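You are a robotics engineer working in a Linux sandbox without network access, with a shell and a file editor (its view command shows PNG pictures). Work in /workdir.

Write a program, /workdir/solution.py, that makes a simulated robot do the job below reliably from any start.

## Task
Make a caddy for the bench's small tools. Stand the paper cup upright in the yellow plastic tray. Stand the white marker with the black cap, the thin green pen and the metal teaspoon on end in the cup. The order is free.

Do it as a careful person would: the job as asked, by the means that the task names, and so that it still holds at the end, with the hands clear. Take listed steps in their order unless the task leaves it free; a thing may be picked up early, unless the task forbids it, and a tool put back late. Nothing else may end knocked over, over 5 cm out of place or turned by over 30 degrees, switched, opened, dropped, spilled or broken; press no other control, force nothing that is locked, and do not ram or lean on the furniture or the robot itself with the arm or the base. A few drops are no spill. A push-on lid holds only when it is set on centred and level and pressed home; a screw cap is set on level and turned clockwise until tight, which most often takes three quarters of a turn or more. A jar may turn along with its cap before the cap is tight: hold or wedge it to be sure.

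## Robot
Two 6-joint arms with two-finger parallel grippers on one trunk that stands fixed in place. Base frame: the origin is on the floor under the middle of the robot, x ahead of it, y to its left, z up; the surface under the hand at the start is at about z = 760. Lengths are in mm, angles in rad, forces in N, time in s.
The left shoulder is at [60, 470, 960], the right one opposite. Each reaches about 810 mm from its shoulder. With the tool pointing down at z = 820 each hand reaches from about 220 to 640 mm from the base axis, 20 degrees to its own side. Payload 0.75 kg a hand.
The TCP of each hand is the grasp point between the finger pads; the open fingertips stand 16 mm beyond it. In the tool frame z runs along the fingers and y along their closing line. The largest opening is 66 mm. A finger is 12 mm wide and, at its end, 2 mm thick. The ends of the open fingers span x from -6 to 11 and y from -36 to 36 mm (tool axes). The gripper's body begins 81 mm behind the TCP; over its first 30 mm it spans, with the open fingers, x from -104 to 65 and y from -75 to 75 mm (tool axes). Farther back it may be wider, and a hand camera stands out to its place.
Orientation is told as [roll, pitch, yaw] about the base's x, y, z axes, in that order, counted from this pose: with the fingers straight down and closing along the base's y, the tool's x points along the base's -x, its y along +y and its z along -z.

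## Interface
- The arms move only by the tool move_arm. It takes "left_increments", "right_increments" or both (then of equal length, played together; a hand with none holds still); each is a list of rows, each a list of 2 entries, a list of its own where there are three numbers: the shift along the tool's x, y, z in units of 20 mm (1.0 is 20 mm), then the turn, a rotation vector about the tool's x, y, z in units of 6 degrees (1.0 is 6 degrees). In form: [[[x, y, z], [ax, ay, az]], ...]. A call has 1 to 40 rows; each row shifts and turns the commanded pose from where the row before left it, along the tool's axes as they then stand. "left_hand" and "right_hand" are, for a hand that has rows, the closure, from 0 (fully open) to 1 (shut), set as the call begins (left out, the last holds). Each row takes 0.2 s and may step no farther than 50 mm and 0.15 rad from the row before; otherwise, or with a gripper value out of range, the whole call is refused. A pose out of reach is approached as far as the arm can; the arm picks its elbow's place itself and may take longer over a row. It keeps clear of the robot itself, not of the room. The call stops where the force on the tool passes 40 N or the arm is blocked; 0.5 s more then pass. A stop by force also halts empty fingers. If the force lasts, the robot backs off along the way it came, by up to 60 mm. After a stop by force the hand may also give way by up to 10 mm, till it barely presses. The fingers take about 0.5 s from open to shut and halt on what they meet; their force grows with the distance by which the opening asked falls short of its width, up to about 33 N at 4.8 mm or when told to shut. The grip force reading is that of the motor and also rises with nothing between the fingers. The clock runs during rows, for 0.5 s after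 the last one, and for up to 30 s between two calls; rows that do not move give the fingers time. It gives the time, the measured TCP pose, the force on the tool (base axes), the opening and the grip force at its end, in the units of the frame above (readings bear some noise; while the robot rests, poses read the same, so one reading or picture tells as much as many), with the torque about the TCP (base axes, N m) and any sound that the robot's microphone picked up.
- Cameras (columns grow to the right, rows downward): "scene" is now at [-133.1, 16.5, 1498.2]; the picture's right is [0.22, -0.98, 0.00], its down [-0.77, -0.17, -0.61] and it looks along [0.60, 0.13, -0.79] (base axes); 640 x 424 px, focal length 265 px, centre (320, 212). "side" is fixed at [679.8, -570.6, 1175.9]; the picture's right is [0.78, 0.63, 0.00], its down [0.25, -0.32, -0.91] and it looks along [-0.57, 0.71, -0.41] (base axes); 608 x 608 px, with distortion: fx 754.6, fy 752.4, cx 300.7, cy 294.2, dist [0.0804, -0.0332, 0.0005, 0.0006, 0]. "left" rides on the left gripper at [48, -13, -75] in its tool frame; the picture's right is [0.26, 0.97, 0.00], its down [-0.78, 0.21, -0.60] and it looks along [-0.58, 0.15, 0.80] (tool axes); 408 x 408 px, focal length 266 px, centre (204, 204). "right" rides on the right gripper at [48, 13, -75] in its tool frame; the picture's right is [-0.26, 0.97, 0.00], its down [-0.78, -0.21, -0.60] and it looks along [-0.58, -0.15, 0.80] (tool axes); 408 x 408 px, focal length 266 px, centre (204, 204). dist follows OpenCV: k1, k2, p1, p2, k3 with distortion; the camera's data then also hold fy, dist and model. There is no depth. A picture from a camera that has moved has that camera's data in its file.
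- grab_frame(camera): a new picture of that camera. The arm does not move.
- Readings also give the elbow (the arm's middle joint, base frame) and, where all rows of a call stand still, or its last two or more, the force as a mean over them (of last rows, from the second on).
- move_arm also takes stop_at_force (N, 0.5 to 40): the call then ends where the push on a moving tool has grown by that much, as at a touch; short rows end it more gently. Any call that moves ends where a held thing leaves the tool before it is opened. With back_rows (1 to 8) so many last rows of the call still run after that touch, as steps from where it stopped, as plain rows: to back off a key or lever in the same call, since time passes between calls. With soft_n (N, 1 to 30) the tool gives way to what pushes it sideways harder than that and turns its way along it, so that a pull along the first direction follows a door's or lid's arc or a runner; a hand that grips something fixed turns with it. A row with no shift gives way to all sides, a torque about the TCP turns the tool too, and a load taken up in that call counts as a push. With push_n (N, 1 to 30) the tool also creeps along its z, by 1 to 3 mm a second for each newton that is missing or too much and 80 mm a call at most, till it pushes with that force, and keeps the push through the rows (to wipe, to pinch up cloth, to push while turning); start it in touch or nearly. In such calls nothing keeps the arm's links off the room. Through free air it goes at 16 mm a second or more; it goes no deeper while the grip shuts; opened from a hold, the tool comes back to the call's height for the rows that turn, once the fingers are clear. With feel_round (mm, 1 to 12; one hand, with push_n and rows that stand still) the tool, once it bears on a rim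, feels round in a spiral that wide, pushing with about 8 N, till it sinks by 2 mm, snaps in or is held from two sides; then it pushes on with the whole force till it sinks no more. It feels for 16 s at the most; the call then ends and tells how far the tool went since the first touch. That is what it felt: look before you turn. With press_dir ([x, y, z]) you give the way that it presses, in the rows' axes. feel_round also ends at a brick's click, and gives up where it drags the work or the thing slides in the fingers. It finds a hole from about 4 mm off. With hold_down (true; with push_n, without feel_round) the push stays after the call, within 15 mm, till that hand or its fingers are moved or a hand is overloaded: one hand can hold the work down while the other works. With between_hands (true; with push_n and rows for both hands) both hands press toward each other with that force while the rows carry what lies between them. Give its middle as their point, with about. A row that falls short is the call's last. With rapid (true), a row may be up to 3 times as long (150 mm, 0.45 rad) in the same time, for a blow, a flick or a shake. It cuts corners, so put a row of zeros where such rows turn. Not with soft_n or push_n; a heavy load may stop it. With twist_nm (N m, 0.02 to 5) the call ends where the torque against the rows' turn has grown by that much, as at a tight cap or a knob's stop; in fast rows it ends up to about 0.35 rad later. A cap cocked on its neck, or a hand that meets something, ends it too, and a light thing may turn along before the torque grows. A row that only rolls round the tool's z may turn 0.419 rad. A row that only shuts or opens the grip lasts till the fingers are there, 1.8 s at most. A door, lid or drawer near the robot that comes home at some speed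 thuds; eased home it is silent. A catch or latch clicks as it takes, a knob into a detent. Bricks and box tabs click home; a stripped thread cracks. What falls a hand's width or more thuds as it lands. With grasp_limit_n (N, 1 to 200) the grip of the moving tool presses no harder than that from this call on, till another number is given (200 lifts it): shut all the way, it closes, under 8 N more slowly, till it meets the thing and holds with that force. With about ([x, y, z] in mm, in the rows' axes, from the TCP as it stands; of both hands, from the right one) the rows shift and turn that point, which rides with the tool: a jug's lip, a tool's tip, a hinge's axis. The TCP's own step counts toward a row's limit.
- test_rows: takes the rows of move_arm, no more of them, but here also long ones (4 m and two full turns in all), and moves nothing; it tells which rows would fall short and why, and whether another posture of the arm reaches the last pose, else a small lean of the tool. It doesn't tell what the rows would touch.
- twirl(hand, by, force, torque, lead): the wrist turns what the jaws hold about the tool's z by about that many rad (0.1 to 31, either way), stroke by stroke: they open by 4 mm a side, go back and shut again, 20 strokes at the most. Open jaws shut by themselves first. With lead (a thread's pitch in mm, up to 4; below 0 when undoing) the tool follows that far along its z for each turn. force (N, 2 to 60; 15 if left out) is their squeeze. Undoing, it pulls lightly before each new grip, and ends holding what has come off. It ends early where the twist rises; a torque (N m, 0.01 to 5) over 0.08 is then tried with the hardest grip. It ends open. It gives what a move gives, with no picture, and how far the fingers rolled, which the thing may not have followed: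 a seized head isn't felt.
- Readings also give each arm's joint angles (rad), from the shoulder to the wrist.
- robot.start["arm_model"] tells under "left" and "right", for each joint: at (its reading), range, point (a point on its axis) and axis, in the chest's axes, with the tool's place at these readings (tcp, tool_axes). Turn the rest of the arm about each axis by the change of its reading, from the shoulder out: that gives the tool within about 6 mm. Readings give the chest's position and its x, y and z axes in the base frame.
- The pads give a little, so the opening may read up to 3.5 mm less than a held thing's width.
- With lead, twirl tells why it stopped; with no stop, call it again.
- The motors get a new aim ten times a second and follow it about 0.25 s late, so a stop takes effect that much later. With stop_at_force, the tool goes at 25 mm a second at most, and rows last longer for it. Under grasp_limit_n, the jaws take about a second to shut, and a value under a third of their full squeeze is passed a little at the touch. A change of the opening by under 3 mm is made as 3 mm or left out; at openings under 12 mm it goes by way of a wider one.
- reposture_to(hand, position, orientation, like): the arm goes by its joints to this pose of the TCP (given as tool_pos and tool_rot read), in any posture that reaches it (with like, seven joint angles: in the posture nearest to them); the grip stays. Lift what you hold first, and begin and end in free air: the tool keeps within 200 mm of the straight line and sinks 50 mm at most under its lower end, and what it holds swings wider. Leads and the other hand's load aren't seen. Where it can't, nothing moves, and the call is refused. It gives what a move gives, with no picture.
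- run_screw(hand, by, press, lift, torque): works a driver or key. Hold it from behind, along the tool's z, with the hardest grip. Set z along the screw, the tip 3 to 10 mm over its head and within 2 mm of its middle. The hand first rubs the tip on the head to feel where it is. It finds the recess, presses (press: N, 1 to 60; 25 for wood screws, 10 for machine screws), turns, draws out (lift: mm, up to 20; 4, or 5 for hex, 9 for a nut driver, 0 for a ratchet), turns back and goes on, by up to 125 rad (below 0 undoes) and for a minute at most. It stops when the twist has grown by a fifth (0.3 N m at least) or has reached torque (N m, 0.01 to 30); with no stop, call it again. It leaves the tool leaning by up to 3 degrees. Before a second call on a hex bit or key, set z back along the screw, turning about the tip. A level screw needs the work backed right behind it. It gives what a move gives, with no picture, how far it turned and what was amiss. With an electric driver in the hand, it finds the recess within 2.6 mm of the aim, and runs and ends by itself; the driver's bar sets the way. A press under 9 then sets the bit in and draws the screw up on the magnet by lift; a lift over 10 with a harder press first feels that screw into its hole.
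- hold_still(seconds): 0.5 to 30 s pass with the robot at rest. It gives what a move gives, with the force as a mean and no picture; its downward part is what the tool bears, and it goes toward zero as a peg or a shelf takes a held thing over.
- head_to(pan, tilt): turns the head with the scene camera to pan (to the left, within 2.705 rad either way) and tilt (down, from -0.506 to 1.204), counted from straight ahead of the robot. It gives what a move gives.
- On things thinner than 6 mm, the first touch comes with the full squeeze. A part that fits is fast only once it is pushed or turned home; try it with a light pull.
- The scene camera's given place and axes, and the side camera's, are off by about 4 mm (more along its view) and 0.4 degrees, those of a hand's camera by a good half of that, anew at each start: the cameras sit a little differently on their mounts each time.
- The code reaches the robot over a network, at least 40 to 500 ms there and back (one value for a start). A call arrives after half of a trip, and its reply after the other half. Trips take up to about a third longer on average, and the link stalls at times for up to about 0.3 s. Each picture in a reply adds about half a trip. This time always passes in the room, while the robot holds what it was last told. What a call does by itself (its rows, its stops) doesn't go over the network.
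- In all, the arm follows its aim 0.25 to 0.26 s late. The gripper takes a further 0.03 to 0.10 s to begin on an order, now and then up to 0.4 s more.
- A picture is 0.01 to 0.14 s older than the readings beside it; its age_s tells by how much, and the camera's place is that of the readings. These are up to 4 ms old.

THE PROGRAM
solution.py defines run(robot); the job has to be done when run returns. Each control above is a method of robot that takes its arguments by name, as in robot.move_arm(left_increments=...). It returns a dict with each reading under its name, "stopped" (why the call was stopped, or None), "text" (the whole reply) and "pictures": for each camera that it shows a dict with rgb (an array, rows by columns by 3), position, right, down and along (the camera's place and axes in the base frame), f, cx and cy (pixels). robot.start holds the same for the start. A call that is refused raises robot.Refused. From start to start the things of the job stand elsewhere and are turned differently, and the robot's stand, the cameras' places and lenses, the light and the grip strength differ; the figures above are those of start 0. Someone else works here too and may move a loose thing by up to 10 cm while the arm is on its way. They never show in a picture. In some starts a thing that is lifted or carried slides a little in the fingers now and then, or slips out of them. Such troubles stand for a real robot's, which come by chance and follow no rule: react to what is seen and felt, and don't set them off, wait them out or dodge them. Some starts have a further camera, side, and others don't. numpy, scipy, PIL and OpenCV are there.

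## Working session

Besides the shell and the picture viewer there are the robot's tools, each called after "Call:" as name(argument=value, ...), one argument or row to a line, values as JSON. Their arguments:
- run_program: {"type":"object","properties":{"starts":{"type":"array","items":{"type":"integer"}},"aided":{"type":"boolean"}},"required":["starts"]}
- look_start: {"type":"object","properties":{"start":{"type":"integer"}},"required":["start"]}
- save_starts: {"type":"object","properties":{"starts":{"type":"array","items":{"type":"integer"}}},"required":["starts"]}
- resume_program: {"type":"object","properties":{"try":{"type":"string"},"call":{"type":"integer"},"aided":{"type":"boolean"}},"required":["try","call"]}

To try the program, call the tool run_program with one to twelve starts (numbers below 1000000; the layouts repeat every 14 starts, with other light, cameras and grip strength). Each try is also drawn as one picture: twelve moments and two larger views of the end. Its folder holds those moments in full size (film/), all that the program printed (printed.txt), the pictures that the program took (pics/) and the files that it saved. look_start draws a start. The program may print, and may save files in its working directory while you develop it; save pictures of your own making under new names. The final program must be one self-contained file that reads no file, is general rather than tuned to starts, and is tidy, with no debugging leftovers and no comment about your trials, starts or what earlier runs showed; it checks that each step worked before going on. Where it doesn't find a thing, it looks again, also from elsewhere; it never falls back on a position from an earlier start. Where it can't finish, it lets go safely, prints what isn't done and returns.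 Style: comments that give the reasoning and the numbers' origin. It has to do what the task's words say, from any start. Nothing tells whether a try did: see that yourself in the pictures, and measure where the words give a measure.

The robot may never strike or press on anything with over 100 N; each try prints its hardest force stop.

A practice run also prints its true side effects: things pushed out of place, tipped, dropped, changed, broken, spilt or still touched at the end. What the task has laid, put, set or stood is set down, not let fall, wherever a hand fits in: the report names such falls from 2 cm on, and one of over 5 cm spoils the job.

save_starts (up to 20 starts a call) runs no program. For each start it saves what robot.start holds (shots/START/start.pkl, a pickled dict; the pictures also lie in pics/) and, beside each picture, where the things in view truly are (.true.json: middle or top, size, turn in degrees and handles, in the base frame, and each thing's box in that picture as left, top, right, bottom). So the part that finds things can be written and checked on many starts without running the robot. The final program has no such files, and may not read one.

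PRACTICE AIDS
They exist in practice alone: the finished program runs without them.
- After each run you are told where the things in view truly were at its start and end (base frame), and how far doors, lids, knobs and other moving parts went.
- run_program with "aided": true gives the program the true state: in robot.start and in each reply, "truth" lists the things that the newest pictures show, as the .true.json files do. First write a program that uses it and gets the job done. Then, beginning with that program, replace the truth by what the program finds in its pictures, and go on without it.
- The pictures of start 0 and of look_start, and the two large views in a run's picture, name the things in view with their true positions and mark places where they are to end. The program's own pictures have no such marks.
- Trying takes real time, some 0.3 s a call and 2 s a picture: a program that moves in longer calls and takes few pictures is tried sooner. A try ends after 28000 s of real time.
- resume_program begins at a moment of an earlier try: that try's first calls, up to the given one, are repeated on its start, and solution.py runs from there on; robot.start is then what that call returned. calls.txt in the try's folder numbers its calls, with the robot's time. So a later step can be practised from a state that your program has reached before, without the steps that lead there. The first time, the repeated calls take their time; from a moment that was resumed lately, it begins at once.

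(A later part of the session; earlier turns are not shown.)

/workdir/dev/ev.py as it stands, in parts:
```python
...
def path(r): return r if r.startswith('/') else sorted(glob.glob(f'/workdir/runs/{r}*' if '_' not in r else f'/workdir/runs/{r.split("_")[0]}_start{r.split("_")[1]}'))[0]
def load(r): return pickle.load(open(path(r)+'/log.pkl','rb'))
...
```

```bash
cd /workdir; cat src/60_plan.py
```

```text
# ---------------------------------------------------------------------------- room to move

# With the elbow straighter than this (rad), the joints' friction alone reads as 30 to 40 N on
# the tool, and may stop the arm.
BENT_ELBOW = 1.1


class World:
    """What is known to be on the bench."""

    def __init__(self):
        self.things = {}
        self.eye = None  # the head camera's place
        self.yard = None  # the lines round the part of the bench that is the job's

    def mark_out(self, arms):
        corners = [arm.shoulder for arm in arms] + [thing.middle for thing in self.things.values()]
        self.yard = ConvexHull(np.array(corners)[:, :2]).equations

    def roof(self, points):
        """How high unknown things may stand at the points.

        Low ones (dishes, a sponge) may be anywhere; tall ones stand back from the work.
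        """
        outside = (points[..., :2] @ self.yard[:, :2].T + self.yard[:, 2]).max(-1)
        return BENCH + np.clip(1.5 * (outside - 130), 0, 300) + 35

    def gap(self, points, radii=0.0, skip=()):
        """The least distance from these balls (the last axis but one) to anything but the bench."""
        gaps = [thing.distance(points) for kind, thing in self.things.items() if kind not in skip]
        gaps.append(np.maximum(points[..., 0] - STAND_FRONT, points[..., 2] - STAND_TOP))
        return (np.min(gaps, 0) - radii).min(-1)

    def hand_gap(self, arm, q, opening, skip=()):
        """The room round an arm in these postures; the fingers may touch the bench and skip."""
        middles, radii = arm_balls(arm, q)
        fingers = finger_places(*arm.forward(q), opening)
        over_clutter = (middles[..., 2] - radii - self.roof(middles)).min(-1)
        return np.minimum.reduce([self.gap(middles, radii), over_clutter,
                                  self.gap(fingers, skip=skip)])

    def load_gap(self, load, pos, rot):
        """The room round a held thing (load, in tool axes), should it swing by 15 degrees."""
        middles, radii = load.balls()
        radii = radii + 0.26 * norm(middles - FINGERTIP)
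        middles = pos[..., None, :] + middles @ inverse(rot)
        return np.minimum(self.gap(middles, radii, (load.kind,)),
                          (middles[..., 2] - radii).min(-1) - BENCH - 35)

    def route(self, arm, goal, load=None):
        """Postures that lead to a goal through free air, lifted at the shoulder if need be."""
        start, options = arm.joints, []
        for lift in (0, 0.06, 0.12, 0.2, 0.3, 0.45):
            raised = np.array([start, start, goal, goal]) - np.outer([0, 1, 1, 0], np.eye(6)[1]) * lift
            legs = list(zip(raised, raised[1:])) if lift else [(start, goal)]
            q = np.vstack([start] + [arm.sweep(*leg, 10) for leg in legs])
            pos, rot = arm.forward(q)
            lowest = finger_places(pos, rot, arm.opening)[..., 2].min(-1)
            gap = self.hand_gap(arm, q, arm.opening, (load.kind,) if load else ())
            if load:
                gap = np.minimum(gap, self.load_gap(load, pos, rot))
            gap = np.minimum(gap, lowest - BENCH - 35)
            # Near its two ends a route can have no more room than they have.
            steps = np.arange(len(q))
            wanted = np.minimum(np.minimum(gap[0] - 3 + 2 * steps, gap[-1] - 3 + 2 * steps[::-1]), 22)
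            options.append(((gap - wanted).min(), legs))
            if options[-1][0] >= 0:
                break
        shortfall, legs = max(options, key=lambda option: option[0])
        if shortfall < -15:
            raise Trouble(f"no free way for the {arm.side} arm")
        return np.vstack([arm.sweep(*leg) for leg in legs])


def finger_places(pos, rot, opening):
    points = np.vstack([finger_points(opening, side, 11) for side in BOTH])
    return pos[..., None, :] + points @ inverse(rot)


def travel(q, start):
    """The cost of going from posture to posture: the wrist's joints carry least."""
    return np.nan_to_num(abs(q - start)) @ np.array([1.5, 1.5, 1.5, 0.7, 0.7, 0.5])


def strain(arm, q):
    """The cost of postures near the end of the arm's range; infinite past it."""
    room = arm.leeway(q)
    cost = 12 * np.maximum(0.25 - room, 0) + 14 * np.maximum(BENT_ELBOW - q[..., 2], 0)
    return np.where(room > 0.03, cost, np.inf)


def tightness(gap, least, enough):
    """The cost of a narrow gap: 1 for each mm short of enough, infinite under least."""
    return np.where(gap >= least, np.maximum(enough - gap, 0), np.inf)


def cheapest(cost, count):
    """The places of the lowest finite costs."""
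    order = np.argsort(np.nan_to_num(cost, nan=np.inf))[:count]
    return order[np.isfinite(cost[order])]


def axes_of(first, second):
    """Rotation matrices with these first two columns."""
    first, second = np.broadcast_arrays(first, second)
    return np.stack([first, second, np.cross(first, second)], -1)


# ---------------------------------------------------------------------------- where to look from

@functools.cache
def finger_window(arm):
    """A view of the hand camera, and each pixel's distance from the open fingers or the border."""
    view = View(arm.robot.start["pictures"][arm.side], [], arm)
    pos, rot = arm.forward(view.motors + arm.offsets)
    fingers = sum(view.outline(pos + finger_points(FULL_OPENING, side, 3) @ rot.T) for side in BOTH)
    return view, ndimage.distance_transform_edt(np.pad(fingers[1:-1, 1:-1] == 0, 1))


def vantages(world, arm, points, distances, tilts, skip=()):
    """Postures from which the hand camera shows the points, and a cost for each.

    The camera looks down at their middle, which appears over or between the fingers.
    """
    distance, tilt, side, roll, row = grid(distances, np.radians(tilts), np.arange(8) * np.pi / 4,
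                                           np.arange(12) * np.pi / 6, [-0.5, -0.3, -0.1])
    back = heading(side) * np.sin(tilt)[:, None] + UP * np.cos(tilt)[:, None]
    place = points.mean(0) + back * distance[:, None]
    right = unit(np.cross(np.cross(back, heading(roll)), back))
    axes = axes_of(right, np.cross(right, back)) @ turn(0, np.arctan(row))
    rot = axes @ arm.mount[1].T
    q = arm.solve(place - apply(rot, arm.mount[0]), rot)
    cost = strain(arm, q) + 4 * tilt
    keep = np.isfinite(cost) & ((tilt > 0) | (side == 0))
    q, cost, place, axes = q[keep], cost[keep], place[keep], axes[keep]
    local = (points - place[:, None]) @ axes
    view, window = finger_window(arm)
    pixels = local[..., :2] / local[..., 2:] * view.focal + view.middle
    margin = ndimage.map_coordinates(window, [pixels[..., 1], pixels[..., 0]], order=0)
    sight = points[:, None] + np.linspace(0.08, 0.6, 10)[:, None] * (place[:, None] - points)[..., None, :]
    shown = ramp(margin, 0, 20) * (world.gap(sight, 6, (TRAY, *RODS, *skip)) > 0)
    cost += 30 * (1 - shown.mean(1))
    return q, cost


def free_vantage(world, arm, q, cost):
    """The cheapest of these postures that has room round it, or None."""
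    best = cheapest(cost, 150)
    cost = cost[best] + tightness(world.hand_gap(arm, q[best], FULL_OPENING), 15, 25)
    return q[best[cost.argmin()]] if np.isfinite(cost).any() else None


# ---------------------------------------------------------------------------- the cup's plan

PINCH_DEPTH = 18.0  # of the fingertips under the rim
PINCH_OPENING = 36.0
CUP_LIFT = TRAY_HEIGHT + 15


class Plan:
    """How to take a thing: the arm, its posture there, the opening and the way in."""

    def __init__(self, cost, arm, q, opening, way_in):
        self.cost, self.arm, self.q, self.opening, self.way_in = cost, arm, q, opening, way_in


def cup_settings(world, arm, q, load):
    """Postures that set the held cup upright in the tray, and their costs."""
    spots = tray_spots(world)
    pos, rot = arm.forward(q)
    cup = load.moved(pos, rot)
    axis = np.cross(cup.way, UP)
    rot = spin(unit(axis) * np.arctan2(norm(axis), cup.way[2])) @ rot
    spot, twist = grid(np.arange(len(spots)), np.radians(np.arange(-120, 121, 15)))
    rots = turn(2, twist) @ rot
    places = spots[spot, :3] + UP * CUP_HEIGHT / 2 - apply(rots, load.middle)
    down = arm.solve(places, rots)
    # The cup goes there upright along a straight line, so all of that has to be in reach.
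    share = np.linspace(0, 1, 9)[:, None]
    line = arm.solve(pos + share[..., None] * (places - pos) + UP * CUP_LIFT,
                     turn(2, share * twist) @ rot)
    jumps = abs(np.diff(line, axis=0)).max((0, 2))
    cost = (spots[spot, 3] + strain(arm, down) + strain(arm, line).max(0) + travel(down, q)
            + np.where(jumps < 0.6, 0, np.inf))
    return down, cost


def cup_plans(world, arm):
    """Ways to take the upright cup by its wall, one finger inside, and set it on a spot.

    It is wider than the fingers open. They lie flat on the sloping wall, so it hangs upright.
    """
    cup = world.things[CUP]
    side, flip, pitch = grid(np.arange(24) * np.pi / 12, BOTH, np.radians([-40, -20, 0, 20, 40]))
    out = heading(side)
    down, normal = -unit(UP + CUP_TAPER * out), unit(out - CUP_TAPER * UP) * flip[:, None]
    rot = axes_of(np.cross(normal, down), normal) @ turn(1, pitch)
    pos = cup.at(CUP_HEIGHT / 2) + out * (CUP_RIM - 1) + down * PINCH_DEPTH - apply(rot, FINGERTIP)
    way_in = down * (PINCH_DEPTH + 30)
    q = arm.solve(pos, rot)
    cost = (strain(arm, q) + strain(arm, arm.solve(pos - way_in, rot)) + 5 * abs(pitch)
            + 0.5 * travel(q, arm.joints))
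    plans = []
    for k in cheapest(cost, 40):
        total = (cost[k] + cup_settings(world, arm, q[k], cup.seen_from(pos[k], rot[k]))[1].min()
                 + tightness(world.hand_gap(arm, q[k], PINCH_OPENING, (CUP,)), 5, 15))
        plans.append(Plan(total, arm, q[k], PINCH_OPENING, way_in[k]))
    return plans


def tray_spots(world):
    """Places (x, y, z, cost) for the cup's foot in the tray: its middle, or near it."""
    tray = world.things[TRAY]
    along = np.array([0, -12, 12, -24, 24])
    return np.c_[tray.at(along) + UP * (TRAY_FLOOR - TRAY_HEIGHT / 2), abs(along) / 6]


# ---------------------------------------------------------------------------- a rod's plan

GRIP_INSET = {MARKER: 15.0, PEN: 20.0, SPOON: 16.0}  # from the end that will be on top
FOOT_GAP = 5.0  # between a rod's foot and the cup's floor as it is let go


def cup_slots(world, kind):
    """Lines along which a rod can go into the cup past those in it: feet, ways, entries, costs."""
    cup = world.things[CUP]
    draws = np.random.default_rng(0).uniform(-1, 1, (2500, 2, 3)) * [1, 1, 0]
    draws = draws[(norm(draws) < 1).all(1)]
    feet = cup.at(CUP_FLOOR + FOOT_GAP - CUP_HEIGHT / 2) + draws[:, 0] * 17
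    # A cap's edge or a clip would catch on the rim, so that is passed with 11 mm to spare.
    ways = unit(feet - cup.at(CUP_HEIGHT / 2) - draws[:, 1] * (CUP_RIM - 12 - kind.radii[1]))
    # The spoon's bowl is too wide to pass the rim where its handle will be; it comes in steeper.
    entries = unit(ways - UP * (kind is SPOON))
    entries *= (CUP_HEIGHT + 45) / entries[:, 2:]
    middles, radii = Thing(kind, np.zeros(3), UP).balls()
    points = feet[:, None] - ways[:, None] * (kind.length / 2 - middles[:, 2:])
    gap = np.min([world.gap(points + share * entries[:, None], radii, (kind,))
                  for share in np.linspace(0, 1, 10)], 0)
    # Let go, a rod leans on toward the rim; the shorter that way, the softer it comes to rest.
    cost = tightness(gap, -8, 9) + 3 * (1 - norm(draws[:, 1]))
    best = cheapest(cost, 60)
    return feet[best], ways[best], entries[best], cost[best]


def hidden(arm, q, points, eye):
    """Which of each posture's points the arm hides from the eye."""
    middles, radii = arm_balls(arm, q)
    along = unit(points - eye) @ inverse(middles - eye)
    off_squared = norm(middles - eye)[:, None] ** 2 - along ** 2
    return ((off_squared < radii ** 2) & (along < norm(points - eye)[..., None])).any(-1)


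def rod_setting(world, arm, q, load, slots):
    """The best way to stand a held rod in a slot: its cost, and the postures above and in it."""
    feet, ways, entries, costs = slots
    foot, way = foot_of(load)
    slot, twist = grid(np.arange(len(feet)), np.arange(24) * np.pi / 12)
    across = unit(np.cross(ways[slot], heading(twist)))
    rot = axes_of(ways[slot], across) @ axes_of(way, np.array([0, 1.0, 0])).T
    pos = feet[slot] - apply(rot, foot)
    share = np.linspace(0, 1, 4)[:, None, None]
    line = arm.solve(pos + share * entries[slot], rot)
    cost = (costs[slot] + strain(arm, line).max(0) + travel(line[-1], q) + travel(line[0], line[-1])
            + 3 * np.arccos(-rot[:, 2, 2]))
    # Over the cup, the head has to see the rod past the hand, and from the side of its swing.
    side_on = abs((unit(world.eye - pos - entries[slot]) * rot[:, :, 1]).sum(1))
    cost += 50 * np.maximum(0.5 - side_on, 0)
    best = cheapest(cost, 500)
    shaft = (feet + entries)[slot[best], None] - ways[slot[best], None] * [[5], [30], [55], [80]]
    cost[best] += 15 * hidden(arm, line[-1, best], shaft, world.eye).mean(1)
    cost[np.setdiff1d(np.arange(len(cost)), best)] = np.inf
    best = cheapest(cost, 40)
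    opening = 2 * max(load.kind.radii[:2]) + RELEASE_GAP
    cost = cost[best] + 0.5 * tightness(
        world.hand_gap(arm, line[:2, best], opening, (load.kind,)).min(0, initial=99), 0, 10)
    if not np.isfinite(cost).any():
        return np.inf, None, None
    return cost.min(), line[-1, best[cost.argmin()]], line[0, best[cost.argmin()]]


RELEASE_GAP = 12.0


def rod_grasps(world, arm, rod, views):
    """Ways to take a lying rod near one end, the fingertips reaching the bench.

    The spoon is taken by its handle. Tilting the tool along the rod spares tilt over the cup.
    """
    end, flip, tilt, spare = grid([-1] if rod.kind is SPOON else BOTH, BOTH,
                                  np.radians([0, 15, 30, 45]), [14, 26])
    way = -end[:, None] * rod.way
    down = unit(way * way[:, 2:] - UP)
    z = down * np.cos(tilt)[:, None] + way * np.sin(tilt)[:, None]
    y = np.cross(down, way) * flip[:, None]
    rot = axes_of(np.cross(y, z), y)
    # A tilted fingertip, 10 mm wide, meets the bench with a corner.
    depth = (rod.kind.height - 5 * np.sin(tilt)) / np.cos(tilt)
    pos = (rod.at(end * (rod.kind.length / 2 - GRIP_INSET[rod.kind])) + z * depth[:, None]
           - apply(rot, FINGERTIP))
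    opening = 2 * max(rod.kind.radii[:2]) + spare
    line = arm.solve(pos + np.linspace(0, HOVER, 4)[:, None, None] * UP, rot)
    cost = (strain(arm, line).max(0) + 0.5 * travel(line[0], arm.joints) + 4 * tilt
            + (26 - spare) / 8)
    plans = []
    for k in cheapest(cost, 99):
        gap = world.hand_gap(arm, line[:, k], opening[k], (rod.kind,)).min()
        # Low things that are no part of the job show as edges and colour under the fingers.
        under = finger_places(pos[k], rot[k], opening[k] + 12)
        under = under[under[:, 2] < BENCH + 35]
        clutter = pooled(views, lambda view: np.array([under, under]), np.array([[EDGE], [COLOUR]]), 0)
        plans.append(Plan(cost[k] + 0.7 * tightness(gap, 0, 14) + 10 * clutter.mean(), arm,
                          line[0, k], opening[k], -UP * HOVER))
    return [plan for plan in plans if np.isfinite(plan.cost)]


HOVER = 55.0


def rod_plans(world, arm, rod, views, slots):
    """The grasps, each with the cost of standing the rod in the cup from there."""
    plans = rod_grasps(world, arm, rod, views)
    for plan in plans:
        load = rod.seen_from(*arm.forward(plan.q))
        plan.cost += rod_setting(world, arm, plan.q, load, slots)[0]
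    return plans
```

```bash
cd /workdir; cat src/70_job.py
```

```text
# ---------------------------------------------------------------------------- the job

SURVEY_VIEWS = 8
ATTEMPTS = 7  # at each thing
IN_CUP = 0.15  # find_in_cup's score from which a rod is there


def landmarks(thing):
    """The points that a picture of a thing has to show."""
    if thing.kind is CUP:
        return np.vstack([thing.at(CUP_HEIGHT / 2) + 50 * heading(np.arange(8) * np.pi / 4),
                          thing.middle])
    if thing.kind is TRAY:
        x, y, z = grid(BOTH * TRAY_HALF[0], BOTH * TRAY_HALF[1], [TRAY_HEIGHT / 2])
        return thing.middle + np.c_[x, y, z] @ turn(2, bearing(thing.way)).T
    return thing.at(np.linspace(-80, 80, 5))


class Job:
    def __init__(self, robot):
        self.robot = robot
        self.arms = [Arm(robot, side) for side in ("left", "right")]
        self.calibrated = []  # the arms that may be used
        self.world = World()
        self.things = self.world.things
        self.missing = set()  # the kinds of thing that are not where they were last known to be
        self.done = set()  # those that were seen to be where they belong
        self.views = []  # the latest pictures of the bench
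        self.cup_views = []  # and of the cup in the tray
        self.bare_view = None  # the head's view with the arms parked
        self.head_seat = np.zeros(3), np.eye(3)  # the head camera's error, in its own axes
        self.working = None  # the arm that is out of its parking place
        self.clear = None  # its last posture in free air
        self.grasps = []  # the plans that were tried, the latest last
        self.load = None  # what it holds, in tool axes

    # -- moving and looking

    def view(self, arm=None):
        """A picture from an arm's camera, or else from the head."""
        camera = arm.side if arm else "scene"
        view = View(self.robot.grab_frame(camera=camera)["pictures"][camera], self.arms, arm)
        if not arm:
            shift, swing = self.head_seat
            view.place, view.axes = view.place + view.axes @ shift, view.axes @ swing
        return view

    def park(self):
        if self.working:
            self.go(self.working, self.working.parked)
            self.working = self.clear = None

    def go(self, arm, q):
        """Take an arm to a posture; one arm is out at a time, so they cannot meet."""
        if self.working is not arm:
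            self.park()
        self.working, self.clear = arm, None
        for last in (False, False, True):
            path = self.world.route(arm, q, self.load)
            try:
                arm.follow(path)
                break
            except Trouble:
                # Only a stop that a stretched arm's own friction explains is worth going on from.
                if last or arm.joints[2] > BENT_ELBOW or self.dropped():
                    raise
        self.clear = q

    def look_from(self, arm, q):
        self.go(arm, q)
        if arm.opening < FULL_OPENING - 4:
            arm.grip(FULL_OPENING)
        return self.view(arm)

    def look(self, arm, points, distances=(190, 230, 280), tilts=(0, 10, 20, 32), near=None,
             apart=(), skip=()):
        """A picture of the points from above, taken near a posture or apart from other views."""
        q, cost = vantages(self.world, arm, points, distances, tilts, skip)
        places = arm.camera_pose(q)[0]
        cost += (norm(places - points.mean(0)) / 40
                 + travel(q, arm.joints if near is None else near))
        for view in apart:
            cost += 0.2 * np.maximum(120 - norm((places - view.place)[:, :2]), 0)
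        q = free_vantage(self.world, arm, q, cost)
        if q is None:
            raise Trouble(f"the {arm.side} hand cannot look at {np.round(points.mean(0))}")
        return self.look_from(arm, q)

    # -- getting to know the bench

    def get_bearings(self):
        for arm in self.arms:
            arm.resync()
            drawn_in = arm.posture(arm.joints[0], 330, arm.shoulder[2] + 80, arm.pose[1])
            arm.follow(np.vstack([arm.sweep(arm.joints, drawn_in),
                                  arm.sweep(drawn_in, arm.parked)]))
        self.bare_view = head = self.overview()
        self.world.eye = head.place
        self.views = [view for arm in self.arms for view in self.survey(arm)]
        place, axes = head.place, head.axes
        counts = calibrate(self.arms, head, self.views, list(self.things.values()))
        self.head_seat = (head.place - place) @ axes, axes.T @ head.axes
        self.calibrated = [arm for arm, count in zip(self.arms, counts) if count >= 5]
        self.take_stock(self.views)
        return counts

    def overview(self):
        """Find the things roughly with the head, turning it if the tray is not in view."""
        pan, tilt = self.robot.start["head pan, tilt"]
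        for turned in (0, 0.6, -0.6):
            if turned:
                self.robot.head_to(pan=pan + turned, tilt=tilt)
            view = self.view()
            tray = find_resting(TRAY, [view], 550 * heading(pan + turned), 480)[0]
            if tray.score > 0.4 * TRAY.least:
                self.things[TRAY] = tray
                self.take_stock([view])
                return view
        raise Trouble("the yellow tray is nowhere to be seen")

    def take_stock(self, views):
        """Note each thing that the views show well enough to have a closer look."""
        for kind in (CUP, PEN, MARKER, SPOON):
            found = self.best_fit(kind, views, self.things[TRAY].middle, 420)
            if found.score > 0.8 * kind.least:
                self.things[kind] = found
        self.world.mark_out(self.arms)

    def best_fit(self, kind, views, middle, half):
        """A thing's likeliest place in a square, but for those that are another rod's."""
        others = [self.things[rod] for rod in set(RODS) & set(self.things) - self.missing - {kind}
                  if kind in RODS and (rod in self.done or self.things[rod].score > rod.least)]
        for thing in find_resting(kind, views, middle, half, 6):
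            taken = any(np.median(rod.distance(thing.balls()[0])) < 4 for rod in others)
            if thing.middle[0] > STAND_FRONT and not taken:
                return thing
        return Thing(kind, middle, UP)

    def survey(self, arm):
        """Pictures of the things from postures as unlike as can be, for the calibration."""
        options = []
        for thing in self.things.values():
            q, cost = vantages(self.world, arm, thing.middle[None], [270, 340], [0, 15, 30], (CUP,))
            q = q[cost < 5][::3]
            # Until the calibration is done, a hand may be 30 mm from where it is read.
            lowest = finger_places(*arm.forward(q), FULL_OPENING)[..., 2].min(-1)
            options.append(q[(lowest > BENCH + CUP_HEIGHT + 45)
                             & (self.world.hand_gap(arm, q, FULL_OPENING) > 45)])
        chosen = []
        for q in itertools.islice(itertools.cycle([q for q in options if len(q)]), SURVEY_VIEWS):
            unlike = [norm((q - other) * [2, 2, 2, 1, 1.5, 0.4]) for other in chosen]
            chosen.append(q[np.min(unlike or [-travel(q, arm.joints)], 0).argmax()])
        views = []
        while chosen:
            nearest = travel(np.array(chosen), arm.joints).argmin()
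            views.append(self.look_from(arm, chosen.pop(nearest)))
        return views

    # -- keeping track of the things

    def note(self, thing):
        """Adopt a thing's new pose. What stands in the cup goes along with it."""
        if thing.kind is CUP:
            for kind in self.done - {CUP}:
                self.things[kind].middle += thing.middle - self.things[CUP].middle
        self.things[thing.kind] = thing
        self.missing.discard(thing.kind)

    def lose(self, kind):
        self.missing.add(kind)
        self.done.discard(kind if kind in RODS else CUP)
        return Trouble(f"the {kind.name} is not where it was expected")

    def locate(self, kind, arm, guess, near=None):
        """Look at a resting thing closely, following it if it has been moved."""
        for _ in range(3):
            self.views = [self.look(arm, landmarks(guess), near=near, skip=(kind,))]
            seen = self.best_fit(kind, self.views, guess.middle, 140)
            if seen.score < 0.5 * kind.least:
                raise self.lose(kind)
            if norm((seen.middle - guess.middle)[:2]) < 25:
                break
            guess = seen
        # What has fallen or been pushed may lie on something, which one view cannot tell.
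        if kind in RODS and (kind in self.missing or seen.score < 1.15 * kind.least):
            self.views.append(self.look(arm, landmarks(seen), apart=self.views))
            propped = find_propped(seen, self.views)
            seen.score = max(propped.score, refit(seen, self.views).score)
            if propped.at(BOTH * kind.length / 2)[:, 2].max() > BENCH + kind.height + 8:
                seen = propped
        if seen.score < 0.85 * kind.least:
            raise self.lose(kind)
        self.note(seen)

    def search(self, kind):
        """Look for a thing where the head suggests, and then all round where it was lost."""
        last = at_height(self.things.get(kind, self.things[TRAY]).middle, BENCH)
        self.park()
        hint = self.best_fit(kind, [self.view()], last, 420)
        spots = level_grid(last, 450, 150, BENCH).reshape(-1, 3)
        spots = spots[np.argsort(norm(spots - last))]
        spots = spots[(spots[:, 0] > STAND_FRONT + 30) & (self.world.roof(spots) < BENCH + 80)]
        for spot in [hint.middle] * int(hint.score > 0.7 * kind.least) + list(spots):
            for arm in sorted(self.calibrated, key=lambda arm: norm(arm.shoulder - spot)):
                try:
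                    patch = spot + 70 * heading(np.arange(6) * np.pi / 3)
                    view = self.look(arm, patch, (280, 330), skip=(CUP,))
                except Trouble:
                    continue
                guess = self.best_fit(kind, [view], spot, 180)
                if guess.score > 0.6 * kind.least:
                    with contextlib.suppress(Trouble):
                        return self.locate(kind, arm, guess)
                break
        raise NotFound(f"the {kind.name} cannot be found")

    def find(self, *kinds):
        for kind in kinds:
            if kind in self.missing or kind not in self.things:
                self.search(kind)

    def confirm(self, kind, view):
        """Make sure that nobody has moved a thing while the hand was on its way.

        A rod of which only a part is seen may seem to have shifted along itself.
        """
        known = self.things[kind]
        seen = refit(known, [view])
        along, off = known.along_and_off(seen.middle)
        if seen.score < 0.6 * kind.least or off > 8 or abs(along) > 20:
            raise Trouble(f"the {kind.name} has been moved")

    def confirm_tray(self, view):
        """What the head sees of the tray, past the cup in the hand, has to be yellow."""
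        tray = self.things[TRAY]
        middles, radii = self.load.moved(*self.working.pose).balls()
        view.hide(middles, radii + 8)
        inside = frame(-9, 10, YELLOW, 1)[:, :3] @ turn(2, bearing(tray.way)).T
        if (view.read(tray.middle + inside, YELLOW) < 0.3).mean() > 0.12:
            raise self.lose(TRAY)

    def confirm_cup(self, view):
        """The arm may hide the cup from the head; it has been moved if it shows elsewhere."""
        known = self.things[CUP]
        seen = self.best_fit(CUP, [view], known.middle, 130)
        if (norm(seen.middle - known.middle) > 14
                and seen.score > max(0.5 * CUP.least, refit(known, [view]).score)):
            raise self.lose(CUP)

    # -- the cup in the tray

    def cup_in_tray(self):
        tray = self.things[TRAY]
        local = (self.things[CUP].middle - tray.middle) @ turn(2, bearing(tray.way))
        return all(abs(local[:2]) < TRAY_HALF - CUP_FOOT + 2)

    def inspect_cup(self, arm):
        """Look at the cup from three sides; it has to stand upright in the tray."""
        cup = self.things[CUP]
        self.note(Thing(CUP, at_height(cup.middle, BENCH + TRAY_FLOOR + CUP.height), UP))
        rim = self.things[CUP].at(CUP_HEIGHT / 2 + 10) + 58 * heading(np.arange(8) * np.pi / 4)
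        views = []
        for _ in range(3):
            views.append(self.look(arm, rim, (190, 230), (15, 25, 35), apart=views, skip=(CUP,)))
        self.judge_cup(views)

    def judge_cup(self, views):
        self.cup_views = views
        cup = refit(self.things[CUP], views, 8)
        if cup.score < 0.7 * CUP.least:
            raise self.lose(CUP)
        self.note(cup)
        for view in views:
            view.hide(*cup.balls())
        tray = refit(self.things[TRAY], views)
        if tray.score < 0.7 * TRAY.least:
            raise self.lose(TRAY)
        self.note(tray)
        if not self.cup_in_tray():
            raise self.lose(CUP)
        self.done.add(CUP)

    def inspect_rod(self, kind):
        """Take the last pictures of the cup again: the rod has to be what is new in them."""
        befores, views = self.cup_views[::-1], []
        for before in befores:
            arm = before.owner
            self.go(arm, before.motors + arm.offsets)
            arm.settle(self.clear, within=2.5)
            if arm.opening < FULL_OPENING - 4:
                arm.grip(FULL_OPENING)
            views.append(self.view(arm))
        self.missing.add(kind)
        self.judge_cup(views)
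        rod = find_in_cup(self.things[kind], self.things[CUP], views, befores)
        if rod.score < IN_CUP:
            raise Trouble(f"the {kind.name} is not seen in the cup")
        self.note(rod)
        self.done.add(kind)

    # -- taking and letting go

    def plan(self, kind, arms):
        if kind is CUP:
            plans = [plan for arm in arms for plan in cup_plans(self.world, arm)]
        else:
            slots = cup_slots(self.world, kind)
            plans = [plan for arm in arms
                     for plan in rod_plans(self.world, arm, self.things[kind], self.views, slots)]
        for plan, tried in itertools.product(plans, self.grasps):
            plan.cost += 2 * (plan.arm is tried.arm and travel(plan.q, tried.q) < 0.3)
        plan = min(plans, key=lambda plan: plan.cost, default=None)
        if plan is None or not np.isfinite(plan.cost):
            raise Trouble(f"there is no way to take the {kind.name} to its place")
        return plan

    def reach_for(self, kind):
        """Bring a hand just over a thing. That hand's own camera has measured it and its goal."""
        plan = self.plan(kind, self.calibrated)
        arm = plan.arm
        if kind is CUP:
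            self.locate(TRAY, arm, self.things[TRAY])
        elif self.cup_views[0].owner is not arm:
            self.inspect_cup(arm)
        self.locate(kind, arm, self.things[kind], plan.q)
        plan = self.plan(kind, [arm])
        self.grasps.append(plan)
        pos, rot = arm.forward(plan.q)
        self.go(arm, arm.solve(pos - plan.way_in, rot))
        arm.grip(plan.opening)
        self.confirm(kind, self.view(arm))
        # The last look is from where the fingertips are about to pass the thing's top.
        height = PINCH_DEPTH + 8 if kind is CUP else 2 * kind.height + 3
        near = pos - unit(plan.way_in) * height
        arm.slide(near, rot, step=8)
        arm.settle(arm.solve(near, rot))
        self.confirm(kind, self.view(arm))
        return arm, pos, rot

    def dropped(self):
        """Fingers that are shut on nothing read 0; on the cup's wall they read 2 mm or more."""
        return self.load is not None and self.working.opening < 1

    def check_grip(self):
        if self.dropped():
            raise Trouble(f"the {self.load.kind.name} is not in the hand")

    def let_go(self, arm, opening):
        self.note(self.load.moved(*arm.pose))
        self.load = None
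        arm.grip(opening)

    def back_off(self):
        """After trouble: get the hand into free air, and put back what it still holds."""
        arm, fallen = self.working, self.dropped() and self.load.kind
        if fallen:
            self.let_go(arm, self.grasps[-1].opening)
            self.lose(fallen)
        if self.clear is not None:
            arm.slide(*arm.forward(self.clear), step=8)
        if self.load:
            plan = self.grasps[-1]
            pos, rot = arm.forward(plan.q)
            self.go(arm, arm.solve(pos - plan.way_in, rot))
            arm.slide(pos + 3 * UP, rot, step=6)
            self.let_go(arm, plan.opening)
            arm.slide(pos - plan.way_in, rot)
        if fallen in RODS:
            rod = self.things[fallen]
            if norm((rod.middle - self.things[CUP].middle)[:2]) < CUP_RIM + 20:
                self.inspect_rod(fallen)

    # -- the cup

    def move_cup(self):
        self.find(TRAY, CUP)
        if self.cup_in_tray():
            return self.inspect_cup(self.views[0].owner)
        arm, pos, rot = self.reach_for(CUP)
        arm.slide(pos, rot, step=6)
        arm.settle(self.grasps[-1].q)
        self.load = self.things[CUP].seen_from(*arm.pose)
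        arm.grip(0, force=10)
        self.check_grip()
        down, cost = cup_settings(self.world, arm, arm.joints, self.load)
        goal, goal_rot = arm.forward(down[cost.argmin()])
        self.clear = None
        arm.slide(pos + UP * CUP_LIFT, rot, step=8)
        arm.slide(goal + UP * (CUP_LIFT - TRAY_FLOOR), goal_rot)
        self.clear = arm.joints
        self.check_grip()
        self.confirm_tray(self.view())
        arm.slide(goal + UP * 6, goal_rot, step=8)
        arm.slide(goal, goal_rot, step=3)
        self.let_go(arm, 20)
        arm.slide(goal + UP * (PINCH_DEPTH + 30), goal_rot, step=8)
        self.inspect_cup(arm)

    # -- the rods

    def touch_bench(self, arm, pos, rot):
        """Lower the fingertips until they stall and the force rises, then take the push off.

        Fingers that close while they press on the bench stick to it and jerk the hand. Past the
        bench's edge there is nothing to touch, and the rod is reached all the same.
        """
        arm.slide(pos + 5 * UP, rot, step=4, learn=False)
        stalled, friction = 0.0, arm.upward_force
        while stalled < 6 and (stalled < 2 or arm.upward_force < friction + 4):
            height = arm.pose[0][2]
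            if height < pos[2] - 6:
                return
            arm.nudge(-1.5 * UP)
            sunk = height - arm.pose[0][2]
            stalled = max(stalled + 1.5 - sunk, 0) if sunk < 1.2 else 0.0
            friction = friction if stalled else arm.upward_force
        arm.nudge((stalled + 1.5) * UP)

    def pick_rod(self, kind):
        arm, pos, rot = self.reach_for(kind)
        if (pos + rot @ FINGERTIP)[2] < BENCH + 4:
            self.touch_bench(arm, pos, rot)
        else:
            arm.slide(pos, rot, step=6)
            arm.settle(self.grasps[-1].q)
        now, now_rot = arm.pose
        # The closing fingers bring the rod into the plane midway between them.
        self.load = self.things[kind].seen_from(at_height(now, pos[2]), now_rot)
        self.load.middle[1], self.load.way = 0, unit(self.load.way * [1, 0, 1])
        arm.grip(0, force=200)
        self.check_grip()
        arm.slide(now + UP * HOVER, rot, step=8)
        self.check_grip()
        return arm

    def aim_rod(self, arm):
        """Bring the held rod over a slot as it now sits in the fingers; gives the posture in it."""
        befores = [self.view(), self.bare_view]
        slots = cup_slots(self.world, self.load.kind)
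        for _ in range(4):
            _, above, inside = rod_setting(self.world, arm, arm.joints, self.load, slots)
            if above is None:
                break
            self.go(arm, above)
            arm.settle(above, foot_of(self.load)[0], 2.5)
            self.check_grip()
            view = self.view()
            self.confirm_cup(view)
            seen = find_held(self.load, *arm.pose, view, befores)
            if seen.score < 0.2 or norm(foot_of(seen)[0] - foot_of(self.load)[0]) < 12:
                return inside
            self.load = seen
        raise Trouble(f"the {self.load.kind.name} is held so that it cannot be stood in the cup")

    def stand_rod(self, kind):
        self.find(kind)
        arm = self.pick_rod(kind)
        arm.slide(*arm.forward(self.aim_rod(arm)), step=7)
        self.let_go(arm, arm.opening + RELEASE_GAP)
        pos, rot = arm.pose
        arm.slide(pos - 25 * rot[:, 2] + 15 * UP, rot, step=8)
        arm.slide(pos - 30 * rot[:, 2] + 50 * UP, rot)
        self.inspect_rod(kind)

    # -- all of it

    def recover(self):
        for _ in range(3):
            try:
                return self.back_off()
            except Trouble as trouble:
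                print(trouble)

    def work(self):
        attempts = dict.fromkeys((CUP, *RODS), ATTEMPTS)
        while True:
            waiting = [kind for kind in (RODS if CUP in self.done else [CUP])
                       if kind not in self.done and attempts[kind] > 0]
            if not waiting:
                return
            kind = waiting[0]
            attempts[kind] -= 1
            try:
                self.move_cup() if kind is CUP else self.stand_rod(kind)
            except Trouble as trouble:
                print(trouble)
                if isinstance(trouble, NotFound):
                    attempts[kind] = 0
                self.recover()


def run(robot):
    job = Job(robot)
    try:
        job.get_bearings()
        job.work()
        job.park()
    except Trouble as trouble:
        print(trouble)
        job.recover()
    for kind in (CUP, *RODS):
        if kind not in job.done:
            print(f"Not done: the {kind.name} was not seen in its place.")
```

```bash
cd /workdir; cat dev/harness.py dev/ev.py dev/rp.py
```

```text
# ======================================================================== dev harness
import pickle, time, traceback
EV = []
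def _things(t):
    t = t['things'] if isinstance(t, dict) else t or []
    return {x['name']: x for x in t if 'centre' in x and x['name'] in ('paper cup', 'marker pen', 'pen', 'teaspoon', 'tray for opened packs')}
class Rec:
    Refused = None
    def __init__(s, r): s.r, s.start, s.Refused, s.n = r, r.start, r.Refused, 0
    def __getattr__(s, name):
        def call(**k):
            out = getattr(s.r, name)(**k); s.n += 1
            EV.append(dict(type=name, n=s.n, args={a: (len(b) if a.endswith('increments') else b) for a, b in k.items()},
                           r={a: b for a, b in out.items() if a not in ('pictures', 'truth', 'text')}, text=out.get('text') if out.get('stopped') or 'sound' in (out.get('text') or '') else None, tail=(out.get('text') or '').split('head pan')[-1], rows=k.get('left_increments') or k.get('right_increments'),
                           truth=_things(out.get('truth')), pic=next(iter((out.get('pictures') or {}).values()), None)))
            return out
        return call
def _state(job):
    return dict(things={k.name: (t.middle.copy(), np.array(t.way), float(t.score)) for k, t in job.things.items()},
                cal={a.side: (a.offsets.copy(), a.mount) for a in job.arms}, done=[k.name for k in job.done], head=job.head_seat, load=job.load and (job.load.kind.name, job.load.middle.copy(), job.load.way.copy()))
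def _wrap(name, f):
    def g(self, *a, **k):
        tag = name + ' ' + ' '.join(getattr(x, 'name', None) or getattr(x, 'side', '') for x in a if hasattr(x, 'name') or hasattr(x, 'side'))
        EV.append(dict(type='in', tag=tag, state=_state(self)))
        try: out = f(self, *a, **k)
        except Trouble as e:
            EV.append(dict(type='trouble', tag=tag, msg=str(e), state=_state(self))); raise
        EV.append(dict(type='out', tag=tag, state=_state(self), ret=dict(out.__dict__, arm=out.arm.side) if isinstance(out, Plan) else (out.middle.copy(), out.way.copy(), out.score) if isinstance(out, Thing) else out if isinstance(out, (bool, np.bool_, float, int)) or name == 'get_bearings' else None))
        return out
    return g
for _n, _f in list(vars(Job).items()):
    if callable(_f) and _n not in ('__init__', 'view', 'go', 'best_fit', 'look', 'look_from', 'park', 'dropped', 'lose', 'note', 'find', 'cup_in_tray'): setattr(Job, _n, _wrap(_n, _f))
_play = Arm.play
def _p(self, aims, **k):
    EV.append(dict(type='play', side=self.side, start=self.aim.copy(), aims=np.array(aims)))
    return _play(self, aims, **k)
Arm.play = _p
_run = run
def run(robot):
    t0 = time.process_time()
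    try: _run(Rec(robot))
    except Exception: print(traceback.format_exc()[-(60 if 'Trouble' in traceback.format_exc()[-200:] else 700):])
    finally:
        pickle.dump(dict(start=robot.start, ev=EV), open('log.pkl', 'wb')); print('cpu', round(time.process_time() - t0))
"""ev.py RUN [from] [to]: timeline of a recorded try"""
import sys,pickle,glob,numpy as np
np.set_printoptions(precision=0,suppress=True,linewidth=200)
TN={'yellow tray':'tray for opened packs','paper cup':'paper cup','marker':'marker pen','pen':'pen','teaspoon':'teaspoon'}
def path(r): return r if r.startswith('/') else sorted(glob.glob(f'/workdir/runs/{r}*' if '_' not in r else f'/workdir/runs/{r.split("_")[0]}_start{r.split("_")[1]}'))[0]
def load(r): return pickle.load(open(path(r)+'/log.pkl','rb'))
def I(v): return '('+','.join(str(int(round(x))) for x in v)+')'
if __name__=='__main__':
    D=load(sys.argv[1]); lo=int(sys.argv[2]) if len(sys.argv)>2 else 0; hi=int(sys.argv[3]) if len(sys.argv)>3 else 9999
    last={}; est={}; n=0
    for e in D['ev']:
        if e['type']=='play': continue
        n=e.get('n',n); show=lo<=n<=hi
        if 'n' in e:
            ch=[]
            for k,t in e['truth'].items():
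                v=np.r_[t['centre'],t['tilt']]
                if k not in last or abs(v-last[k]).max()>1.5:
                    if k in last: ch.append(f"{k[:6]}->{I(t['centre'])} y{t['yaw']:.0f} t{t['tilt']}")
                    last[k]=v
            if not show: continue
            if e['type']=='grab_frame':
                if ch or '-p' in sys.argv: print(n,'PIC',e['args']['camera'],*ch)
                continue
            s='left' if 'left_increments' in e['args'] or e['args'].get('hand')=='left' else 'right'; r=e['r']
            if '-v' in sys.argv or ch or e['text'] or s+'_hand' in e['args']: print(n,s[0],f"t{r['t']:.0f}",I(r[s+'_tool_pos']),f"op {r[s+'_opening']} F{r[s+'_finger_force']}",*ch,[l for l in (e['text'] or '').split('\n') if 'sound' in l or 'stop' in l] or '')
        else:
            ch=[]
            for k,(m,w,sc) in e['state']['things'].items():
                if k not in est or abs(est[k]-m).max()>0.01:
                    est[k]=m; ch.append(f"{k[:6]} {I(m)} e{I(m-last[TN[k]][:3]) if TN[k] in last else ''} t{np.degrees(np.arcsin(min(1,abs(w[2])))):.0f} s{sc:.2f};")
            if not show: continue
            if e['type']=='trouble': print('   TROUBLE',e['tag'],e['msg'],*ch)
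            elif e['type']=='in':
                if e['tag'].split()[0] in('stand_rod','move_cup') or ch: print('  >>',e['tag'],*ch)
            elif ch or e['ret'] is not None: print('  <<',e['tag'],*ch,f"cost {e['ret']['cost']:.1f} {e['ret']['arm']} op {e['ret']['opening']}" if isinstance(e['ret'],dict) else f"{I(e['ret'][0])} s{e['ret'][2]:.2f}" if isinstance(e['ret'],tuple) and len(e['ret'])==3 else e['ret'] if e['ret'] is not None else '')
"""replay helpers: rebuild Views from a recorded try"""
from viz import *
import ev as EVM
class Try:
    def __init__(s,r):
        s.D=EVM.load(r); s.rb=Rb(); s.rb.start=s.D['start']; s.A={k:Arm(s.rb,k) for k in('left','right')}; s.ev=s.D['ev']
        s.cal=[e for e in s.ev if 'state' in e][-1]['state']['cal']
        s.pics=[e['n'] for e in s.ev if e.get('pic')]
    def calibrated(s):
        for k,a in s.A.items(): a.offsets,a.mount=s.cal[k]
        return s
    def upto(s,n):
        s.truth={}; s.state=None
        for e in s.ev:
            if e.get('n',0)>n: break
            if 'state' in e: s.state=e['state']
            if 'n' in e:
                s.truth.update(e['truth']); s.last=e
                if 'left_tool_pos' in e['r']:
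                    for a in s.A.values(): a.reading=e['r']
    def view(s,n):
        s.upto(n); e=s.last; v=View(e['pic'],list(s.A.values()),s.A.get(e['args']['camera']))
        h=[e for e in s.ev if 'state' in e][-1]['state'].get('head')
        if h and not v.owner: v.place,v.axes=v.place+v.axes@h[0],v.axes@h[1]
        return v
    def thing(s,kind):
        m,w,sc=s.state['things'][kind.name]; return Thing(kind,m,w,sc)
    def true(s,kind):
        t=s.truth[NAME[kind]]; return Thing(kind,np.array(t['centre']),UP if kind is CUP else heading(np.radians(t['yaw']+90*(kind is TRAY))))
    def survey(s):
        out=[];on=0
        for e in s.ev:
            if e.get('tag','').startswith('survey'): on=e['type']=='in'
            if on and e.get('pic'): out.append(e['n'])
        return out
if __name__=='__main__':
    t=Try(sys.argv[1]).calibrated(); N=t.survey() if sys.argv[2]=='s' else [n for n in t.pics if int(sys.argv[2])<=n<=int(sys.argv[3])]
    ims=[]
    for n in N:
        v=t.view(n); im=np.clip(v.rgb*1.25,0,255).astype(np.uint8)
        if '-d' in sys.argv:
            nxt=[e for e in t.ev[[id(x) for x in t.ev].index(id(t.last)):] if 'state' in e][0]; t.state=nxt['state']
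            for k in NAME:
                if k.name in t.state['things']: draw(im,v,t.thing(k))
        if im.shape[1]>408: im=im[:408,116:524].copy()
        ims.append(label(im,str(n)))
    sheet(ims,min(len(ims),5 if len(ims)>8 else 4))
    print({k:(np.degrees(o).round(1),(m[0]-t.A[k].given_mount[0]).round(1)) for k,(o,m) in t.cal.items()})
```

```bash
cd /workdir/dev; cat > /tmp/a.py <<'E'
import sys; sys.path.insert(0,'/workdir/dev')
import ev, numpy as np
np.set_printoptions(precision=2,suppress=True,linewidth=200)
D=ev.load('016_21')
for e in D['ev']:
    if e['type']=='play':
        print('play',e['side'],e['start'],'->',e['aims'][-1],len(e['aims']))
    elif 'n' in e and e['type']!='grab_frame':
        s='left' if 'left_increments' in e['args'] or e['args'].get('hand')=='left' else 'right'
        print('  ',e['n'],e['type'],e['args'].get(s+'_increments'),'t',e['r']['t'],np.array(e['r'][s+'_joint angles']),np.array(e['r'][s+'_tool_pos']).round(),e['r']['stopped'],repr(e['tail'][-200:]))
    if e.get('n',0)>26: break
print(D['start']['arm_model']['left']['range'])
E
python /tmp/a.py
```

```text
   1 reposture_to None t 0.9 [ 0.41 -0.19  0.    2.    0.    1.34  0.41] [327. 354. 994.] None ', tilt: [0.641, 1.012]'
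play left [-0.41 -0.21  2.   -0.    1.34 -0.41] -> [ 1.05 -0.38  2.04 -0.    1.46  0.53] 16
   2 move_arm 16 t 4.8 [-1.05 -0.35  0.    2.03  0.    1.46 -0.53] [ 185.  688. 1031.] None ', tilt: [0.641, 1.012]'
   3 reposture_to None t 5.8 [ 1.01  0.81  0.    0.65 -0.    1.69  1.01] [354.  -0. 955.] None ', tilt: [0.641, 1.012]'
play right [ 1.01  0.78  0.65 -0.    1.69  1.01] -> [-1.05 -0.38  2.04  0.    1.46 -0.53] 27
   4 move_arm 27 t 12.1 [-1.05 -0.35  0.    2.03  0.    1.46 -0.53] [ 185. -686. 1030.] None ', tilt: [0.641, 1.012]'
play left [ 1.05 -0.38  2.04 -0.    1.46  0.53] -> [ 0.68 -0.08  1.9  -0.27  1.32  3.  ] 25
   6 move_arm 25 t 20.2 [-0.68 -0.08  0.    1.92  0.27  1.32 -3.  ] [343. 635. 993.] None ', tilt: [0.641, 1.012]'
play left [ 0.68 -0.08  1.9  -0.27  1.32  3.  ] -> [-0.46 -0.29  2.08 -0.11  1.38  0.41] 14
   8 move_arm 14 t 24.1 [ 0.45 -0.26  0.    2.08  0.11  1.37 -0.42] [286. 337. 994.] None ', tilt: [0.641, 1.012]'
play left [-0.46 -0.29  2.08 -0.11  1.38  0.41] -> [-0.93 -0.41  2.47  0.14  0.36 -2.91] 26
   10 move_arm 26 t 30.6 [ 0.93 -0.38  0.    2.47 -0.13  0.37  2.88] [267. 210. 960.] None ', tilt: [0.641, 1.012]'
play left [-0.93 -0.41  2.47  0.14  0.36 -2.91] -> [-0.69  0.49  1.25  0.09  1.56 -3.02] 10
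   12 move_arm 11 t 33.9 [ 0.69  0.49  0.    1.26 -0.09  1.56  3.02] [421. 194. 946.] None ', tilt: [0.641, 1.012]'
play left [-0.69  0.49  1.25  0.09  1.56 -3.02] -> [ 0.39  0.57  1.17 -0.24  2.05  0.06] 22
   14 move_arm 22 t 39.5 [-0.39  0.57  0.    1.18  0.24  2.05 -0.05] [434. 577. 974.] None ', tilt: [0.641, 1.012]'
play left [ 0.39  0.57  1.17 -0.24  2.05  0.06] -> [-1.48  0.52  1.06  0.78  1.79  1.99] 33
   16 move_arm 33 t 47.2 [ 1.48  0.57  0.    1.07 -0.77  1.79 -1.98] [ 239.   27. 1025.] None ', tilt: [0.641, 1.012]'
play left [-1.48  0.52  1.06  0.78  1.79  1.99] -> [-1.8  -0.35  2.56  1.37  0.94  1.21] 10
   18 move_arm 10 t 50.4 [ 1.81 -0.33  0.    2.56 -1.36  0.95 -1.21] [152. 172. 981.] None ', tilt: [0.641, 1.012]'
play left [-1.8  -0.35  2.56  1.37  0.94  1.21] -> [ 1.35 -0.61  2.66 -0.86  1.53 -0.17] 52
   20 move_arm 40 t 56.9 [ 0.26 -0.46  0.    2.61 -0.27  1.22 -0.54] [199. 486. 903.] None ', tilt: [0.641, 1.012]'
   21 move_arm 13 t 60.3 [-0.23 -0.41  0.    2.41  0.46  1.46 -0.21] [229. 419. 964.] None ', tilt: [0.641, 1.012]'
play left [ 1.35 -0.61  2.66 -0.86  1.53 -0.17] -> [ 1.06 -0.35  2.02  0.01  1.53  0.53] 10
   23 move_arm 22 t 65.9 [ 0.31 -0.35  0.    1.95 -0.37  1.38 -0.67] [ 354.  450. 1070.] None ', tilt: [0.641, 1.012]'
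[[-3.05433, 3.05433], [-1.81514, 1.22173], [0.0, 0.0], [0.03491, 3.10669], [-3.05433, 3.05433], [-1.8326, 2.19911], [-3.05433, 3.05433]]
```

```bash
cd /workdir/runs/016_start21; ls; sed -n 18,24p calls.txt | cut -c1-400; cd /workdir/dev; python - <<'E'
import ev
D=ev.load('016_21')
for e in D['ev']:
    if e.get('n') in (18,20,21): print(e['r'].keys(), e['text'])
print(D['start']['text'][:1500])
E
```

```text
calls.txt
film
film.png
log.pkl
pics
printed.txt
solution.py
18 50.4 s move_arm
19 50.6 s grab_frame
20 56.9 s move_arm
21 60.3 s move_arm
22 60.5 s grab_frame
23 65.9 s move_arm
dict_keys(['stopped', 't', 'left_tool_pos', 'left_tool_rot', 'left_contact_force', 'left_moment', 'left_opening', 'left_finger_force', 'left_joint angles', 'left_elbow', 'right_tool_pos', 'right_tool_rot', 'right_contact_force', 'right_moment', 'right_opening', 'right_finger_force', 'right_joint angles', 'right_elbow', "left joints allow a turn about the tool's z of", 'chest position', 'chest axes', 'head pan, tilt']) None
dict_keys(['stopped', 't', 'left_tool_pos', 'left_tool_rot', 'left_contact_force', 'left_moment', 'left_opening', 'left_finger_force', 'left_joint angles', 'left_elbow', 'left hand out of reach, approached as far as the arm can', 'right_tool_pos', 'right_tool_rot', 'right_contact_force', 'right_moment', 'right_opening', 'right_finger_force', 'right_joint angles', 'right_elbow', "left joints allow a turn about the tool's z of", 'chest position', 'chest axes', 'head pan, tilt']) None
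dict_keys(['stopped', 't', 'left_tool_pos', 'left_tool_rot', 'left_contact_force', 'left_moment', 'left_opening', 'left_finger_force', 'left_joint angles', 'left_elbow', 'right_tool_pos', 'right_tool_rot', 'right_contact_force', 'right_moment', 'right_opening', 'right_finger_force', 'right_joint angles', 'right_elbow', "left joints allow a turn about the tool's z of", 'chest position', 'chest axes', 'head pan, tilt']) None
t: 0.0
left_tool_pos: [326.6, 353.9, 993.7]
left_tool_rot: [0.002, 0.009, -0.002]
left_contact_force: [0.1, 0.3, -0.2]
left_moment: [-0.01, 0.01, -0.03]
left_opening: 65.9
left_finger_force: 0.1
left_joint angles: [0.41, -0.192, 0.0, 2.005, 0.002, 1.337, 0.407]
left_elbow: [61.0, 469.2, 1266.1]
right_tool_pos: [353.3, -0.4, 955.1]
right_tool_rot: [-0.014, 0.007, 0.0]
right_contact_force: [0.7, 2.7, 0.2]
right_moment: [-0.06, 0.01, -0.02]
right_opening: 65.9
right_finger_force: 0.0
right_joint angles: [1.012, 0.812, 0.0, 0.654, 0.0, 1.691, 1.011]
right_elbow: [197.1, -251.1, 1123.0]
chest position: [-0.0, -0.1, 960.1]
chest axes: [[1.0, -0.0002, 0.0], [0.0002, 1.0, 0.0], [0.0, 0.0, 1.0]]
head pan, tilt: [0.641, 1.012]
```

```bash
cd /workdir/dev; python - <<'E'
import ev,glob,pickle,collections
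D=ev.load('016_21')
for e in D['ev']:
    if e.get('n') in (20,): print(e['r']['left hand out of reach, approached as far as the arm can'])
c=collections.Counter()
for f in sorted(glob.glob('/workdir/runs/01[2-6]*/log.pkl')):
    D=pickle.load(open(f,'rb'))
    for e in D['ev']:
        if 'r' in e:
            for k in e['r']:
                c[k]+=1
                if 'reach' in k or 'short' in k: print(f[14:26],e['n'],k,e['r'][k])
print(c)
E
```

```text
row 27 (row 27: the arm would meet the robot's body; short by 7.0 mm and 0.122 rad)
015_start21/ 20 left hand out of reach, approached as far as the arm can row 27 (row 27: the arm would meet the robot's body; short by 7.0 mm and 0.122 rad)
015_start21/ 42 left hand out of reach, approached as far as the arm can row 25 (row 25: the arm would meet the robot's body; short by 14.0 mm and 0.105 rad)
016_start21/ 20 left hand out of reach, approached as far as the arm can row 27 (row 27: the arm would meet the robot's body; short by 7.0 mm and 0.122 rad)
Counter({'stopped': 3515, 't': 2469, 'left_tool_pos': 2469, 'left_tool_rot': 2469, 'left_contact_force': 2469, 'left_moment': 2469, 'left_opening': 2469, 'left_finger_force': 2469, 'left_joint angles': 2469, 'left_elbow': 2469, 'right_tool_pos': 2469, 'right_tool_rot': 2469, 'right_contact_force': 2469, 'right_moment': 2469, 'right_opening': 2469, 'right_finger_force': 2469, 'right_joint angles': 2469, 'right_elbow': 2469, 'chest position': 2469, 'chest axes': 2469, 'head pan, tilt': 2469, "left joints allow a turn about the tool's z of": 1802, 'taken': 1046, "right joints allow a turn about the tool's z of": 627, 'left_mean force': 344, 'right_mean force': 344, 'stops so far': 32, 'stopped in row 8 (left hand)': 4, 'left hand out of reach, approached as far as the arm can':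 3, 'stopped in row 6 (left hand)': 2, 'stopped in row 1 (left hand)': 1})
```

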